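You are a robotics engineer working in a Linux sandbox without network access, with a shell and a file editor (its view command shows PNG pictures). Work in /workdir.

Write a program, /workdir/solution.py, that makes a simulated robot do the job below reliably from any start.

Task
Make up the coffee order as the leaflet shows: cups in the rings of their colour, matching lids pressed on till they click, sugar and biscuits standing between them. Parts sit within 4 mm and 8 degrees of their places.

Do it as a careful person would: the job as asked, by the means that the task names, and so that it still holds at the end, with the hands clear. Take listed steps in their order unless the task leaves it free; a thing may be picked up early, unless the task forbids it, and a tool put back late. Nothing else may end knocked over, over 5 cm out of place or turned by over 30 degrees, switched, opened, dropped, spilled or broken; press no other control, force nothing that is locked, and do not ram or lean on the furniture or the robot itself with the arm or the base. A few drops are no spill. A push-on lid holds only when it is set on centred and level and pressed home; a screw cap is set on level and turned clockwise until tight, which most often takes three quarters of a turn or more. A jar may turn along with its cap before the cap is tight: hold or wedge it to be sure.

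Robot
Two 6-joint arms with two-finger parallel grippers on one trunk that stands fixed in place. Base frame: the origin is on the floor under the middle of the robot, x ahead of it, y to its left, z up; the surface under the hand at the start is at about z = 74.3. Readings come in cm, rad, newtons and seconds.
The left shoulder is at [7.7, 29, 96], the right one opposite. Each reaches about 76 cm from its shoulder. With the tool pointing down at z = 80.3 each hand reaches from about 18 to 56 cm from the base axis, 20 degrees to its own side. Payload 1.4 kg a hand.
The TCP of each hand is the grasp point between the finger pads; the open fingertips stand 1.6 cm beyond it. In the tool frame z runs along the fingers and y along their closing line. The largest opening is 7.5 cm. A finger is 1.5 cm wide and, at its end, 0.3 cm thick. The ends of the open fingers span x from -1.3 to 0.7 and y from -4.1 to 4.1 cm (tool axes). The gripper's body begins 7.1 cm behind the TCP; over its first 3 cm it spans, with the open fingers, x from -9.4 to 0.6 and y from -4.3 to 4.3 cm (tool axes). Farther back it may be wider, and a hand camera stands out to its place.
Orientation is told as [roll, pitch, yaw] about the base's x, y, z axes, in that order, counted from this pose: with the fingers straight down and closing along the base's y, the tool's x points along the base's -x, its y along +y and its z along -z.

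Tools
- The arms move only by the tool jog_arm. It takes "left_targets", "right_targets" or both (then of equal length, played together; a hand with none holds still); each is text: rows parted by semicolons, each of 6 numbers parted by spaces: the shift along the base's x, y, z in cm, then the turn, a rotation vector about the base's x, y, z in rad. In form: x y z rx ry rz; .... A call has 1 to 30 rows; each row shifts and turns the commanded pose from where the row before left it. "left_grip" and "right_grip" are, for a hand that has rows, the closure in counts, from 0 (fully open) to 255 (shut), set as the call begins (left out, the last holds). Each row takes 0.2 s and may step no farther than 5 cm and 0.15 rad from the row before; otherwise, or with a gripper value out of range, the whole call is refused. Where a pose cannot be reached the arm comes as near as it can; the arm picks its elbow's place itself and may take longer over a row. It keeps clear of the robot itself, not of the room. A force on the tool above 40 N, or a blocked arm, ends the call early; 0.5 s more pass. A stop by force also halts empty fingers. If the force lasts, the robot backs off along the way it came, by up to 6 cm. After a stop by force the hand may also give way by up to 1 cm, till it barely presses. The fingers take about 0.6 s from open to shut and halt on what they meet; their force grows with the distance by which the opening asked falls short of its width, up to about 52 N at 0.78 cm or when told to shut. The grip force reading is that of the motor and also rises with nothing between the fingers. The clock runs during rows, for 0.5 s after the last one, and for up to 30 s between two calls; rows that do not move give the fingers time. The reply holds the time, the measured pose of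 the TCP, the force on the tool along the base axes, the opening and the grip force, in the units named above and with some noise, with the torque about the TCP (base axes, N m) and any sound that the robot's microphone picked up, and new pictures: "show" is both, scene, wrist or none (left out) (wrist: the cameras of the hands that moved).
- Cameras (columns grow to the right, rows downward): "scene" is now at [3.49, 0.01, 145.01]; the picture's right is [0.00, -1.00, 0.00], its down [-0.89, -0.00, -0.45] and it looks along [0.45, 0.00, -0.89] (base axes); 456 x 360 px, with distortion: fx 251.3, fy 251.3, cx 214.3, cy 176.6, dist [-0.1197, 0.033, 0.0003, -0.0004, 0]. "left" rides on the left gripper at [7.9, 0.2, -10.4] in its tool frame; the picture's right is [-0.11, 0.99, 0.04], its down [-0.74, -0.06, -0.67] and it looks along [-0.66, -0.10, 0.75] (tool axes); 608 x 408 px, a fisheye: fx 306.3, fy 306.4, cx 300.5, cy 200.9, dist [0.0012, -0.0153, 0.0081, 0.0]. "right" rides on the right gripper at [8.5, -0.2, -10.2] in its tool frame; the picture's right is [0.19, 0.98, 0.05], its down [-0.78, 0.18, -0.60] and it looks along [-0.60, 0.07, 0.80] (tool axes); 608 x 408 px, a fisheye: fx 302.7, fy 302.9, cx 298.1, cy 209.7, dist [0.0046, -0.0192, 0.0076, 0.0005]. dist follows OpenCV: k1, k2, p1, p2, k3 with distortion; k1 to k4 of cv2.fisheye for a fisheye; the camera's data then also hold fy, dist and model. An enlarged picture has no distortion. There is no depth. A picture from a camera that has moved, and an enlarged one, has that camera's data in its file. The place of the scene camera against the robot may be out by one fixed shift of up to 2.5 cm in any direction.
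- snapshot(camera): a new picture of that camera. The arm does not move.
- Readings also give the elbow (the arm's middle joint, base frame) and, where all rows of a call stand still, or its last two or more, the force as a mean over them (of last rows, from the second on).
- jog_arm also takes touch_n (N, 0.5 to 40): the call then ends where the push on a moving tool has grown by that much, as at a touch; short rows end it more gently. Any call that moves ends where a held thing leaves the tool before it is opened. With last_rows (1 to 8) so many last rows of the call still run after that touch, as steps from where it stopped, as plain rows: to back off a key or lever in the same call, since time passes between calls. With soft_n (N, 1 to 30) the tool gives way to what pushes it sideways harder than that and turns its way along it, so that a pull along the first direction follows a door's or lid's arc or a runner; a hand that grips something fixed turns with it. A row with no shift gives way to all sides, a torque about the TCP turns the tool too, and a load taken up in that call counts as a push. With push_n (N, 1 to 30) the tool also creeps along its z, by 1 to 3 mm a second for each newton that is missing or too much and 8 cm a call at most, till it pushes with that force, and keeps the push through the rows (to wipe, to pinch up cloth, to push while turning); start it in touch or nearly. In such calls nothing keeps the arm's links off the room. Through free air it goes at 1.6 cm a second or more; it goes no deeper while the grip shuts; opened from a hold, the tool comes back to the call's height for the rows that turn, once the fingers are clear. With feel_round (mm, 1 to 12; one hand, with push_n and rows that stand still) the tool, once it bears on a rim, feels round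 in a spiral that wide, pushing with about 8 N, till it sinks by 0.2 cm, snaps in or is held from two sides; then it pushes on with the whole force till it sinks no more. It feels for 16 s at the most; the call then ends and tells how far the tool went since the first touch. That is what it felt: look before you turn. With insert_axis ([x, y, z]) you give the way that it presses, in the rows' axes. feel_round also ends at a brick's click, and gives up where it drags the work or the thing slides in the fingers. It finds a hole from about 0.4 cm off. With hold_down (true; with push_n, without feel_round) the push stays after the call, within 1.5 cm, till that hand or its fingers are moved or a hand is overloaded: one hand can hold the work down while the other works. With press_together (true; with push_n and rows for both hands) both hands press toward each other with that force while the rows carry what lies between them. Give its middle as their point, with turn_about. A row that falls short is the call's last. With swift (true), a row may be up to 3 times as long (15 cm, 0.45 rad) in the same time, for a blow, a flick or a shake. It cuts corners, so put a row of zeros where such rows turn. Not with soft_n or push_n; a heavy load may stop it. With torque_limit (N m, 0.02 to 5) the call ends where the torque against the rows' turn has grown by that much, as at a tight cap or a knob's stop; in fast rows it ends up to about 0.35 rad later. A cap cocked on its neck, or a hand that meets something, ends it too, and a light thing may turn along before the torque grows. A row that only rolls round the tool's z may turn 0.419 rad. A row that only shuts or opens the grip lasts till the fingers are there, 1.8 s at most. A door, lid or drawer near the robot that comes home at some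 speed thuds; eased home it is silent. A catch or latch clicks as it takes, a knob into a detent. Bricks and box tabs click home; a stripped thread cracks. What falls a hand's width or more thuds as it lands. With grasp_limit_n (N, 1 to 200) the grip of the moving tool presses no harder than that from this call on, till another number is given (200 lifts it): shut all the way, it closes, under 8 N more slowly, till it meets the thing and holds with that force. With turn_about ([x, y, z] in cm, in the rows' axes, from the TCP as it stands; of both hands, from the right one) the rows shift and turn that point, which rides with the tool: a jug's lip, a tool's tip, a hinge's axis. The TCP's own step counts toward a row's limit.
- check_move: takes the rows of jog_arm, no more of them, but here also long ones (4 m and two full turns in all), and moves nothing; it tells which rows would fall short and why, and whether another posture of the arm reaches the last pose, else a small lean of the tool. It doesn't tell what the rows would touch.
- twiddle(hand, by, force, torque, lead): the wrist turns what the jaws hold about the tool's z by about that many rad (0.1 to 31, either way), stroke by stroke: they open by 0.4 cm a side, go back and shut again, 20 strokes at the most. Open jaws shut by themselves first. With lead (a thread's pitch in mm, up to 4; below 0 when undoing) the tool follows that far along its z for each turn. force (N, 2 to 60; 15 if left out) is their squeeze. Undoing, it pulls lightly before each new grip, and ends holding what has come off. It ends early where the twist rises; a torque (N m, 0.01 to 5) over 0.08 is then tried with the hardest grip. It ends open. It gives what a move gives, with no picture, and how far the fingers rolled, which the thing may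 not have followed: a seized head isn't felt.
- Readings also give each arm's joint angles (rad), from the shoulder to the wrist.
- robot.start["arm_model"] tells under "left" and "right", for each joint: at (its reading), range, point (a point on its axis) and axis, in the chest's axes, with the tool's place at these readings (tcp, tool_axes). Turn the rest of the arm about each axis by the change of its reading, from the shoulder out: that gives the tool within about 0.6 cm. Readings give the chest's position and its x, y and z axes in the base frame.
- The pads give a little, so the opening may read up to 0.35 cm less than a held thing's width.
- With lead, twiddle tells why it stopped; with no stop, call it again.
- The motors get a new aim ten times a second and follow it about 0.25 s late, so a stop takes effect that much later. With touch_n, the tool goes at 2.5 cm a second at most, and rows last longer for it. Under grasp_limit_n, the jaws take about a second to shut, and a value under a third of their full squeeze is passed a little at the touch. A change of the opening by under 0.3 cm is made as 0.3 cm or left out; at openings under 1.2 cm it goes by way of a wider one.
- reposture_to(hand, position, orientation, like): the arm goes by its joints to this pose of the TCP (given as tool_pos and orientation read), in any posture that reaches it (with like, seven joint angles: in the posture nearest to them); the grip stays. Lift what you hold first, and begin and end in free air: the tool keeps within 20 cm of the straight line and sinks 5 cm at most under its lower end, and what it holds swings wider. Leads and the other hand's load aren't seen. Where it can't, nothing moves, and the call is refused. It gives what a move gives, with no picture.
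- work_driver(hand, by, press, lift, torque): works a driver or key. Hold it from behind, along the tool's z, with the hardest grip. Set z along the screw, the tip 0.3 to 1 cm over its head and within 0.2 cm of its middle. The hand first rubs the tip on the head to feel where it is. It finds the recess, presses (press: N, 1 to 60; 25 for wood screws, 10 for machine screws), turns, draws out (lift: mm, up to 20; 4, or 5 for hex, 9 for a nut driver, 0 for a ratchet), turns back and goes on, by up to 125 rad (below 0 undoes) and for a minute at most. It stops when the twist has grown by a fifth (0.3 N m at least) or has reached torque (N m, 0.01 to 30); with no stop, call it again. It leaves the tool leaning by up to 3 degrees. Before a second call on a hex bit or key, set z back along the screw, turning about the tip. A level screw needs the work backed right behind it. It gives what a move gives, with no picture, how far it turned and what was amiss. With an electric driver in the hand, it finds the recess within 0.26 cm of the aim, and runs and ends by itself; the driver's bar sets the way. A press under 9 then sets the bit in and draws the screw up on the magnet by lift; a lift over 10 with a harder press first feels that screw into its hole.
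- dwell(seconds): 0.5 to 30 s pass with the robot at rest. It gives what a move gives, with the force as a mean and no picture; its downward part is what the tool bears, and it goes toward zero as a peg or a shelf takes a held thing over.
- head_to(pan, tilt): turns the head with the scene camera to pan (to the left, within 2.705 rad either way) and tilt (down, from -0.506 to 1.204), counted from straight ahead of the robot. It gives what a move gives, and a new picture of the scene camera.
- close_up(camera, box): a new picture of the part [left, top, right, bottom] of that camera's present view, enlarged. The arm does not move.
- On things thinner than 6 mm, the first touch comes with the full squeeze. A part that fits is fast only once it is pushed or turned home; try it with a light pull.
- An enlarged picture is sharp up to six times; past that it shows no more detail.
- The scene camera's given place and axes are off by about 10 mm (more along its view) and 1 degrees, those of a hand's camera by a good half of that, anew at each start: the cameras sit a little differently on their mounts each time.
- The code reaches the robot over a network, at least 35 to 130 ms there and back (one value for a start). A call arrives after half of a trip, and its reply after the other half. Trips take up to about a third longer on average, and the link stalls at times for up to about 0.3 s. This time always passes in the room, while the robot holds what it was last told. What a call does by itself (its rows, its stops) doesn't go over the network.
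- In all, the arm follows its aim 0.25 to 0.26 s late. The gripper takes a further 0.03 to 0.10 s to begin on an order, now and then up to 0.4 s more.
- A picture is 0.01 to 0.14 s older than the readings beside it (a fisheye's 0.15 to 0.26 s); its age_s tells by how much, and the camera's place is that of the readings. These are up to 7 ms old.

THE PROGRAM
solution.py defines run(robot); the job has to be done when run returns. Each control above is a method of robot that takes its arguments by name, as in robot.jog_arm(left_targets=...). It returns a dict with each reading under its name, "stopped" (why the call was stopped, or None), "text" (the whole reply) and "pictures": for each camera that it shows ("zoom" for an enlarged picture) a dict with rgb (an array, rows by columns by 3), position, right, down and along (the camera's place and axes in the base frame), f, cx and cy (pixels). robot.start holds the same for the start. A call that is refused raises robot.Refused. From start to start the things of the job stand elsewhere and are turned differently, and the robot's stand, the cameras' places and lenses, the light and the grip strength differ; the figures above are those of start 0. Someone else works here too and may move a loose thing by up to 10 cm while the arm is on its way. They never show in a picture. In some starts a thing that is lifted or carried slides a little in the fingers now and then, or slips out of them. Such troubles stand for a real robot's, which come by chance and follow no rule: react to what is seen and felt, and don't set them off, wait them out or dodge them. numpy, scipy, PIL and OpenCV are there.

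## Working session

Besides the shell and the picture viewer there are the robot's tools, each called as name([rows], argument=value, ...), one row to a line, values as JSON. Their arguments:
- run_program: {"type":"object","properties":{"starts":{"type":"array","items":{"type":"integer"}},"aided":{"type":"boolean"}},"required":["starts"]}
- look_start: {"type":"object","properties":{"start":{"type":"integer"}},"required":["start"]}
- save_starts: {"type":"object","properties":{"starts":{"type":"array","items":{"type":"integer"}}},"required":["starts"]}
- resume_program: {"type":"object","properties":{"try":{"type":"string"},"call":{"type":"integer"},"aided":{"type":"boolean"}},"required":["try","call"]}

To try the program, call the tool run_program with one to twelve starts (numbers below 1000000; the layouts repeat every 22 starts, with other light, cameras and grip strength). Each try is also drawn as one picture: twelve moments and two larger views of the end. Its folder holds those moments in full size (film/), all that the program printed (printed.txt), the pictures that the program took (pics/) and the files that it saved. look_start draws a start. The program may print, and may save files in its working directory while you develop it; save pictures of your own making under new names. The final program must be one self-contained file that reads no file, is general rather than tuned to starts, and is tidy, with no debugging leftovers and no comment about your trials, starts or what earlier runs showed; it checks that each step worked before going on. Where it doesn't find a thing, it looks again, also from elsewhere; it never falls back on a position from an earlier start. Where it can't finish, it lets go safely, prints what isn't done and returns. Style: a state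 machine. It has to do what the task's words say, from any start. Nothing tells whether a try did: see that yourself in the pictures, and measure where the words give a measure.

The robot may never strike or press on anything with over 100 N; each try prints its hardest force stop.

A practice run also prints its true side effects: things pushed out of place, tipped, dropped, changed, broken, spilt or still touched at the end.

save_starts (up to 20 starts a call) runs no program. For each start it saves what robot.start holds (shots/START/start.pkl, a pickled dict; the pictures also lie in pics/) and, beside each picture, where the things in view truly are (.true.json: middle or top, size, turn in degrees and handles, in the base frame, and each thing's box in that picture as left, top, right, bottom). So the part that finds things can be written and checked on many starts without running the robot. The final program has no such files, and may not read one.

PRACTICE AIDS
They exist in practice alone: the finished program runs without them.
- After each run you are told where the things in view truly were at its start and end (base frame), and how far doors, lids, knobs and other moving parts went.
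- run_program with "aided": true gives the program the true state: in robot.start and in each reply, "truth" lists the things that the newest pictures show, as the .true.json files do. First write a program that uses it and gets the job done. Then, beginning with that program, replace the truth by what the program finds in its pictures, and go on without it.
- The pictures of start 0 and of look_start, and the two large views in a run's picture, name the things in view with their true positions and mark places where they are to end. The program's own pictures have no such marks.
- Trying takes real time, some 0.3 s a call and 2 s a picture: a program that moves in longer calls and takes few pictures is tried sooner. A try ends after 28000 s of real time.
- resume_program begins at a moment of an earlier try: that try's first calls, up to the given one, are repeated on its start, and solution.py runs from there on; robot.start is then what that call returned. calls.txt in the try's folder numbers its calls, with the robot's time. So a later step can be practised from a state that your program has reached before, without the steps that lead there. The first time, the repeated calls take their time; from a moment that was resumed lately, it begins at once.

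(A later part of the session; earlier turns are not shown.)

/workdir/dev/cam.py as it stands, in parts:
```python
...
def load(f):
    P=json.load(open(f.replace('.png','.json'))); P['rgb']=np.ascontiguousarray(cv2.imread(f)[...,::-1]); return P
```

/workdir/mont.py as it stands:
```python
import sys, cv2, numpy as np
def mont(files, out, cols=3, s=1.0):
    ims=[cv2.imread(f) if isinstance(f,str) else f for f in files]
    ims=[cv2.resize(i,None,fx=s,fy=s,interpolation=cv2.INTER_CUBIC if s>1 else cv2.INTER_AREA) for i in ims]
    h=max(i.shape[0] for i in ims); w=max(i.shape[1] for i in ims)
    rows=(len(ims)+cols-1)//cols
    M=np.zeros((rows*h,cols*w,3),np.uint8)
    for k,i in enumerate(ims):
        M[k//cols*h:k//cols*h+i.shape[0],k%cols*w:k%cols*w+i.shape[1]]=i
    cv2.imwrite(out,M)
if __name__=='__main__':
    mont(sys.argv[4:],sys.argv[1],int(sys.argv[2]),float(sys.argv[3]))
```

run_program(starts=[2,3,4,5,6,8], aided=true)

```text
start 2: the program ran to its end; ended at 75 s after 43 calls; force stops 0; side effects: none; picture: runs/006_start2/film.png
truly, at the start (base frame, cm): cup carrier middle [41.7, 6.3, 74.6], turned 90.0 degrees; black piccolo cup middle [30.7, 27.8, 76.1], turned 67.0 degrees; black piccolo cup middle [45.8, 25.5, 76.1], turned -69.0 degrees; white piccolo cup middle [40.6, -13.7, 76.1], turned -80.0 degrees; white piccolo cup middle [49.0, -13.6, 76.1], turned -92.0 degrees; wrapped biscuit middle [58.5, 28.5, 77.1], turned 115.0 degrees; sugar stick middle [56.2, 33.6, 77.2]; wrapped biscuit middle [63.5, -13.1, 77.1], turned 88.0 degrees; sugar stick middle [63.3, -18.7, 77.2]; black piccolo lid middle [33.1, 39.9, 74.0], turned -65.0 degrees; black piccolo lid middle [51.1, 45.0, 74.0], turned -62.0 degrees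; white piccolo lid middle [40.9, -24.9, 74.0], turned -52.0 degrees; white piccolo lid middle [55.6, -27.4, 74.0], turned 100.0 degrees; sugar caddy middle [63.4, -15.7, 74.4], turned -92.0 degrees
truly, at the end (base frame, cm): cup carrier middle [41.7, 6.3, 74.6], turned 90.0 degrees; black piccolo cup middle [30.7, 27.8, 76.1], turned 67.0 degrees; black piccolo cup middle [45.8, 25.5, 76.1], turned -69.0 degrees; white piccolo cup middle [40.6, -13.7, 76.1], turned -80.0 degrees; white piccolo cup middle [49.0, -13.6, 76.1], turned -92.0 degrees; wrapped biscuit middle [58.5, 28.5, 77.1], turned 115.0 degrees; sugar stick middle [56.2, 33.6, 77.2]; wrapped biscuit middle [63.5, -13.1, 77.1], turned 88.0 degrees; sugar stick middle [63.3, -18.7, 77.2]; black piccolo lid middle [33.1, 39.9, 74.0], turned -65.0 degrees; black piccolo lid middle [51.1, 45.0, 74.0], turned -62.0 degrees; white piccolo lid middle [40.9, -24.9, 74.0], turned -52.0 degrees; white piccolo lid middle [55.6, -27.4, 74.0], turned 100.0 degrees

start 3: the program ran to its end; ended at 72 s after 43 calls; force stops 0; side effects: none; picture: runs/006_start3/film.png
truly, at the start (base frame, cm): cup carrier middle [42.6, 0.1, 75.3], turned -175.0 degrees; black piccolo cup middle [36.1, 23.3, 76.8], turned -85.0 degrees; black piccolo cup middle [59.6, 15.6, 76.8], turned -60.0 degrees; white piccolo cup middle [31.6, -16.5, 76.8], turned -106.0 degrees; white piccolo cup middle [43.8, -19.2, 76.8], turned -37.0 degrees; wrapped biscuit middle [64.9, 26.1, 77.9], turned 86.0 degrees; sugar stick middle [65.1, 31.8, 78.0]; wrapped biscuit middle [66.2, -17.5, 77.9], turned 66.0 degrees; sugar stick middle [63.8, -22.7, 78.0]; black piccolo lid middle [41.4, 37.2, 74.6],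 turned 138.0 degrees; black piccolo lid middle [50.1, 27.3, 74.6], turned -92.0 degrees; white piccolo lid middle [39.4, -34.4, 74.6], turned -22.0 degrees; white piccolo lid middle [56.0, -32.3, 74.6], turned 60.0 degrees; sugar caddy middle [65.1, -19.9, 75.1], turned -114.0 degrees
truly, at the end (base frame, cm): cup carrier middle [42.6, 0.1, 75.3], turned -175.0 degrees; black piccolo cup middle [35.3, 17.7, 76.8], turned -85.0 degrees; black piccolo cup middle [59.6, 15.6, 76.8], turned -60.0 degrees; white piccolo cup middle [31.6, -16.5, 76.8], turned -106.0 degrees; white piccolo cup middle [43.8, -19.2, 76.8], turned -37.0 degrees; wrapped biscuit middle [64.9, 26.1, 77.9], turned 86.0 degrees; sugar stick middle [65.1, 31.8, 78.0]; wrapped biscuit middle [66.2, -17.5, 77.9], turned 66.0 degrees; sugar stick middle [63.8, -22.7, 78.0]; black piccolo lid middle [41.4, 37.2, 74.6], turned 138.0 degrees; black piccolo lid middle [50.1, 27.3, 74.6], turned -92.0 degrees; white piccolo lid middle [39.4, -34.4, 74.6], turned -22.0 degrees; white piccolo lid middle [56.0, -32.3, 74.6], turned 60.0 degrees

start 4: the program ran to its end; ended at 70 s after 43 calls; force stops 0; side effects: none; picture: runs/006_start4/film.png
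truly, at the start (base frame, cm): cup carrier middle [33.3, 2.5, 75.9], turned -115.0 degrees; black piccolo cup middle [31.3, 21.9, 77.5], turned -101.0 degrees; black piccolo cup middle [39.0, 22.6, 77.5], turned -105.0 degrees; white piccolo cup middle [24.7, -18.9, 77.5], turned 180.0 degrees; white piccolo cup middle [49.6, -16.5, 77.5], turned -111.0 degrees; wrapped biscuit middle [52.6, 22.5, 78.6], turned 108.0 degrees; sugar stick middle [50.6, 28.1, 78.7]; wrapped biscuit middle [52.8, -26.4, 78.6], turned 111.0 degrees; sugar stick middle [54.8, -31.9, 78.7]; black piccolo lid middle [31.3, 34.6, 75.2], turned -51.0 degrees; black piccolo lid middle [42.8, 34.0, 75.2], turned -155.0 degrees; white piccolo lid middle [23.8, -35.2, 75.2], turned 24.0 degrees; white piccolo lid middle [38.3, -27.7, 75.2], turned -6.0 degrees; sugar caddy middle [51.7, 25.1, 75.7], turned -70.0 degrees; sugar caddy middle [53.8, -29.0, 75.7], turned -69.0 degrees; leaflet middle [66.1, -1.1, 86.8], turned -88.0 degrees
truly, at the end (base frame, cm): cup carrier middle [33.3, 2.5, 75.9], turned -115.0 degrees; black piccolo cup middle [31.3, 21.9, 77.5], turned -101.0 degrees; black piccolo cup middle [39.0, 22.6, 77.5], turned -105.0 degrees; white piccolo cup middle [24.7, -18.9, 77.5], turned 180.0 degrees; white piccolo cup middle [49.6, -16.5, 77.5], turned -111.0 degrees; wrapped biscuit middle [52.6, 22.5, 78.6], turned 108.0 degrees; sugar stick middle [50.6, 28.1, 78.7]; wrapped biscuit middle [52.8, -26.4, 78.6], turned 111.0 degrees; sugar stick middle [54.8, -31.9, 78.7]; black piccolo lid middle [31.3, 34.6, 75.2], turned -51.0 degrees; black piccolo lid middle [42.8, 34.0, 75.2], turned -155.0 degrees; white piccolo lid middle [23.8, -35.2, 75.2], turned 24.0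 degrees; white piccolo lid middle [38.3, -27.7, 75.2], turned -6.0 degrees; sugar caddy middle [53.8, -29.0, 75.7], turned -69.0 degrees

start 5: the program ran to its end; ended at 76 s after 43 calls; force stops 0; side effects: none; picture: runs/006_start5/film.png
truly, at the start (base frame, cm): cup carrier middle [46.0, 8.2, 75.1], turned 92.0 degrees; black piccolo cup middle [28.5, 25.2, 76.6], turned -66.0 degrees; black piccolo cup middle [36.9, 26.6, 76.6], turned -77.0 degrees; white piccolo cup middle [40.6, -18.8, 76.6], turned -69.0 degrees; white piccolo cup middle [50.0, -12.4, 76.6], turned -80.0 degrees; wrapped biscuit middle [61.6, 31.4, 77.7], turned 80.0 degrees; sugar stick middle [62.6, 37.1, 77.8]; wrapped biscuit middle [59.8, -23.6, 77.7], turned 107.0 degrees; sugar stick middle [61.4, -29.1, 77.8]; black piccolo lid middle [31.6, 39.0, 74.4], turned -94.0 degrees; black piccolo lid middle [48.5, 27.6, 74.4], turned -22.0 degrees; white piccolo lid middle [35.7, -28.1, 74.4], turned 22.0 degrees; white piccolo lid middle [51.4, -27.0, 74.4], turned 50.0 degrees; sugar caddy middle [62.1, 34.1, 74.9], turned -100.0 degrees
truly, at the end (base frame, cm): cup carrier middle [46.0, 8.2, 75.1], turned 92.0 degrees; black piccolo cup middle [28.5, 25.2, 76.6], turned -66.0 degrees; black piccolo cup middle [36.9, 26.6, 76.6], turned -77.0 degrees; white piccolo cup middle [40.6, -18.8, 76.6], turned -69.0 degrees; white piccolo cup middle [50.0, -12.4, 76.6], turned -80.0 degrees; wrapped biscuit middle [61.6, 31.4, 77.7], turned 80.0 degrees; sugar stick middle [62.6, 37.1, 77.8]; wrapped biscuit middle [59.8, -23.6, 77.7], turned 107.0 degrees; sugar stick middle [61.4, -29.1, 77.8]; black piccolo lid middle [31.6, 39.0, 74.4], turned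 -94.0 degrees; black piccolo lid middle [48.5, 27.6, 74.4], turned -22.0 degrees; white piccolo lid middle [35.7, -28.1, 74.4], turned 22.0 degrees; white piccolo lid middle [51.4, -27.0, 74.4], turned 50.0 degrees

start 6: the program ran to its end; ended at 73 s after 43 calls; force stops 0; side effects: none; picture: runs/006_start6/film.png
truly, at the start (base frame, cm): cup carrier middle [49.8, -3.7, 74.7], turned -97.0 degrees; black piccolo cup middle [42.2, 21.2, 76.2], turned -87.0 degrees; black piccolo cup middle [52.1, 15.0, 76.2], turned -85.0 degrees; white piccolo cup middle [29.6, -19.4, 76.2], turned -100.0 degrees; white piccolo cup middle [46.8, -23.7, 76.2], turned 148.0 degrees; wrapped biscuit middle [62.6, 19.8, 77.3], turned 110.0 degrees; sugar stick middle [61.1, 25.3, 77.4]; wrapped biscuit middle [55.3, -30.6, 77.3], turned 98.0 degrees; sugar stick middle [56.1, -36.2, 77.4]; black piccolo lid middle [34.2, 27.5, 74.1], turned -53.0 degrees; black piccolo lid middle [53.1, 26.7, 74.1], turned -155.0 degrees; white piccolo lid middle [32.8, -30.2, 74.1], turned -38.0 degrees; white piccolo lid middle [45.0, -37.1, 74.1], turned 50.0 degrees; sugar caddy middle [55.7, -33.3, 74.5], turned -82.0 degrees; leaflet middle [75.2, -9.1, 87.3], turned -89.0 degrees
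truly, at the end (base frame, cm): cup carrier middle [49.8, -3.7, 74.7], turned -97.0 degrees; black piccolo cup middle [42.2, 21.2, 76.2], turned -87.0 degrees; black piccolo cup middle [52.1, 15.0, 76.2], turned -85.0 degrees; white piccolo cup middle [29.6, -19.4, 76.2], turned -100.0 degrees; white piccolo cup middle [46.8, -23.7, 76.2], turned 148.0 degrees; wrapped biscuit middle [62.6, 19.8, 77.3], turned 110.0 degrees; sugar stick middle [61.1, 25.3, 77.4]; wrapped biscuit middle [55.3, -30.6, 77.3], turned 98.0 degrees; sugar stick middle [56.1, -36.2, 77.4]; black piccolo lid middle [34.2, 27.5, 74.1], turned -53.0 degrees; black piccolo lid middle [53.1, 26.7, 74.1], turned -155.0 degrees; white piccolo lid middle [32.8, -30.2, 74.1], turned -38.0 degrees; white piccolo lid middle [45.0, -37.1, 74.1], turned 50.0 degrees

start 8: the program ran to its end; ended at 75 s after 43 calls; force stops 0; side effects: none; picture: runs/006_start8/film.png
truly, at the start (base frame, cm): cup carrier middle [39.1, 3.1, 74.7], turned -96.0 degrees; black piccolo cup middle [30.8, 25.0, 76.4], turned 127.0 degrees; black piccolo cup middle [44.4, 24.6, 76.4], turned -85.0 degrees; white piccolo cup middle [32.4, -16.3, 76.4], turned -65.0 degrees; white piccolo cup middle [41.7, -16.9, 76.4], turned -10.0 degrees; wrapped biscuit middle [56.0, 30.4, 77.6], turned -94.0 degrees; sugar stick middle [55.8, 36.9, 77.7]; wrapped biscuit middle [53.6, -19.0, 77.6], turned 88.0 degrees; sugar stick middle [54.1, -25.4, 77.7]; black piccolo lid middle [31.1, 38.7, 73.9], turned -22.0 degrees; black piccolo lid middle [45.4, 35.1, 73.9], turned -58.0 degrees; white piccolo lid middle [27.4, -29.8, 73.9], turned 31.0 degrees; white piccolo lid middle [44.1, -33.7, 73.9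], turned 52.0 degrees; sugar caddy middle [55.9, 33.4, 74.4], turned -88.0 degrees; sugar caddy middle [53.8, -22.0, 74.4], turned -86.0 degrees; leaflet middle [68.4, 2.9, 86.9], turned -90.0 degrees
truly, at the end (base frame, cm): cup carrier middle [39.1, 3.1, 74.7], turned -96.0 degrees; black piccolo cup middle [30.8, 25.0, 76.4], turned 127.0 degrees; black piccolo cup middle [44.4, 24.6, 76.4], turned -85.0 degrees; white piccolo cup middle [32.4, -16.3, 76.4], turned -65.0 degrees; white piccolo cup middle [41.7, -16.9, 76.4], turned -10.0 degrees; wrapped biscuit middle [56.0, 30.4, 77.6], turned -94.0 degrees; sugar stick middle [55.8, 36.9, 77.7]; wrapped biscuit middle [53.6, -19.0, 77.6], turned 88.0 degrees; sugar stick middle [54.1, -25.4, 77.7]; black piccolo lid middle [31.1, 38.7, 73.9], turned -22.0 degrees; black piccolo lid middle [45.4, 35.1, 73.9], turned -58.0 degrees; white piccolo lid middle [27.4, -29.8, 73.9], turned 31.0 degrees; white piccolo lid middle [44.1, -33.7, 73.9], turned 52.0 degrees
```

```bash
cd /workdir; ls runs; ls runs/*start8/pics/*.png | xargs -n1 basename | tr '\n' ' '
```

```text
002_start0
004_start0
004_start1
005_start0
006_start2
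006_start3
006_start4
006_start5
006_start6
006_start8
000_left.png 000_right.png 000_scene.png 004_scene.png 005_zoom.png 006_zoom.png 007_zoom.png 008_zoom.png 009_left.png 010_left.png 012_zoom.png 013_left.png 014_zoom.png 015_left.png 017_left.png 018_left.png 020_left.png 022_left.png 024_zoom.png 027_left.png 029_zoom.png 032_right.png 034_right.png 035_zoom.png 036_right.png 038_zoom.png 039_right.png 040_right.png 042_right.png 043_right.png 046_right.png 047_zoom.png 051_right.png 052_zoom.png 
```

```bash
cd /workdir; cat > dev/t5.py <<'E'
import sys;sys.path[:0]=['/workdir/dev','/workdir']
from fit import *
from mont import mont
import pickle
A=[];B=[]
for s in (2,3,4,5,6,8):
    L=pickle.load(open(f'runs/006_start{s}/log.pkl','rb'))
    Z=[r['pictures']['zoom']['rgb'][...,::-1] for n,k,r in L if n=='close_up']
    A+=Z[1:4]
    if s in (3,5,8): B+=[Z[6],Z[7],Z[10],Z[11]]; print(len(Z))
mont(A,'v/a.png',3,.85); mont(B,'v/b.png',4,.66)
E
python3 dev/t5.py
```

```text
12
12
12
```

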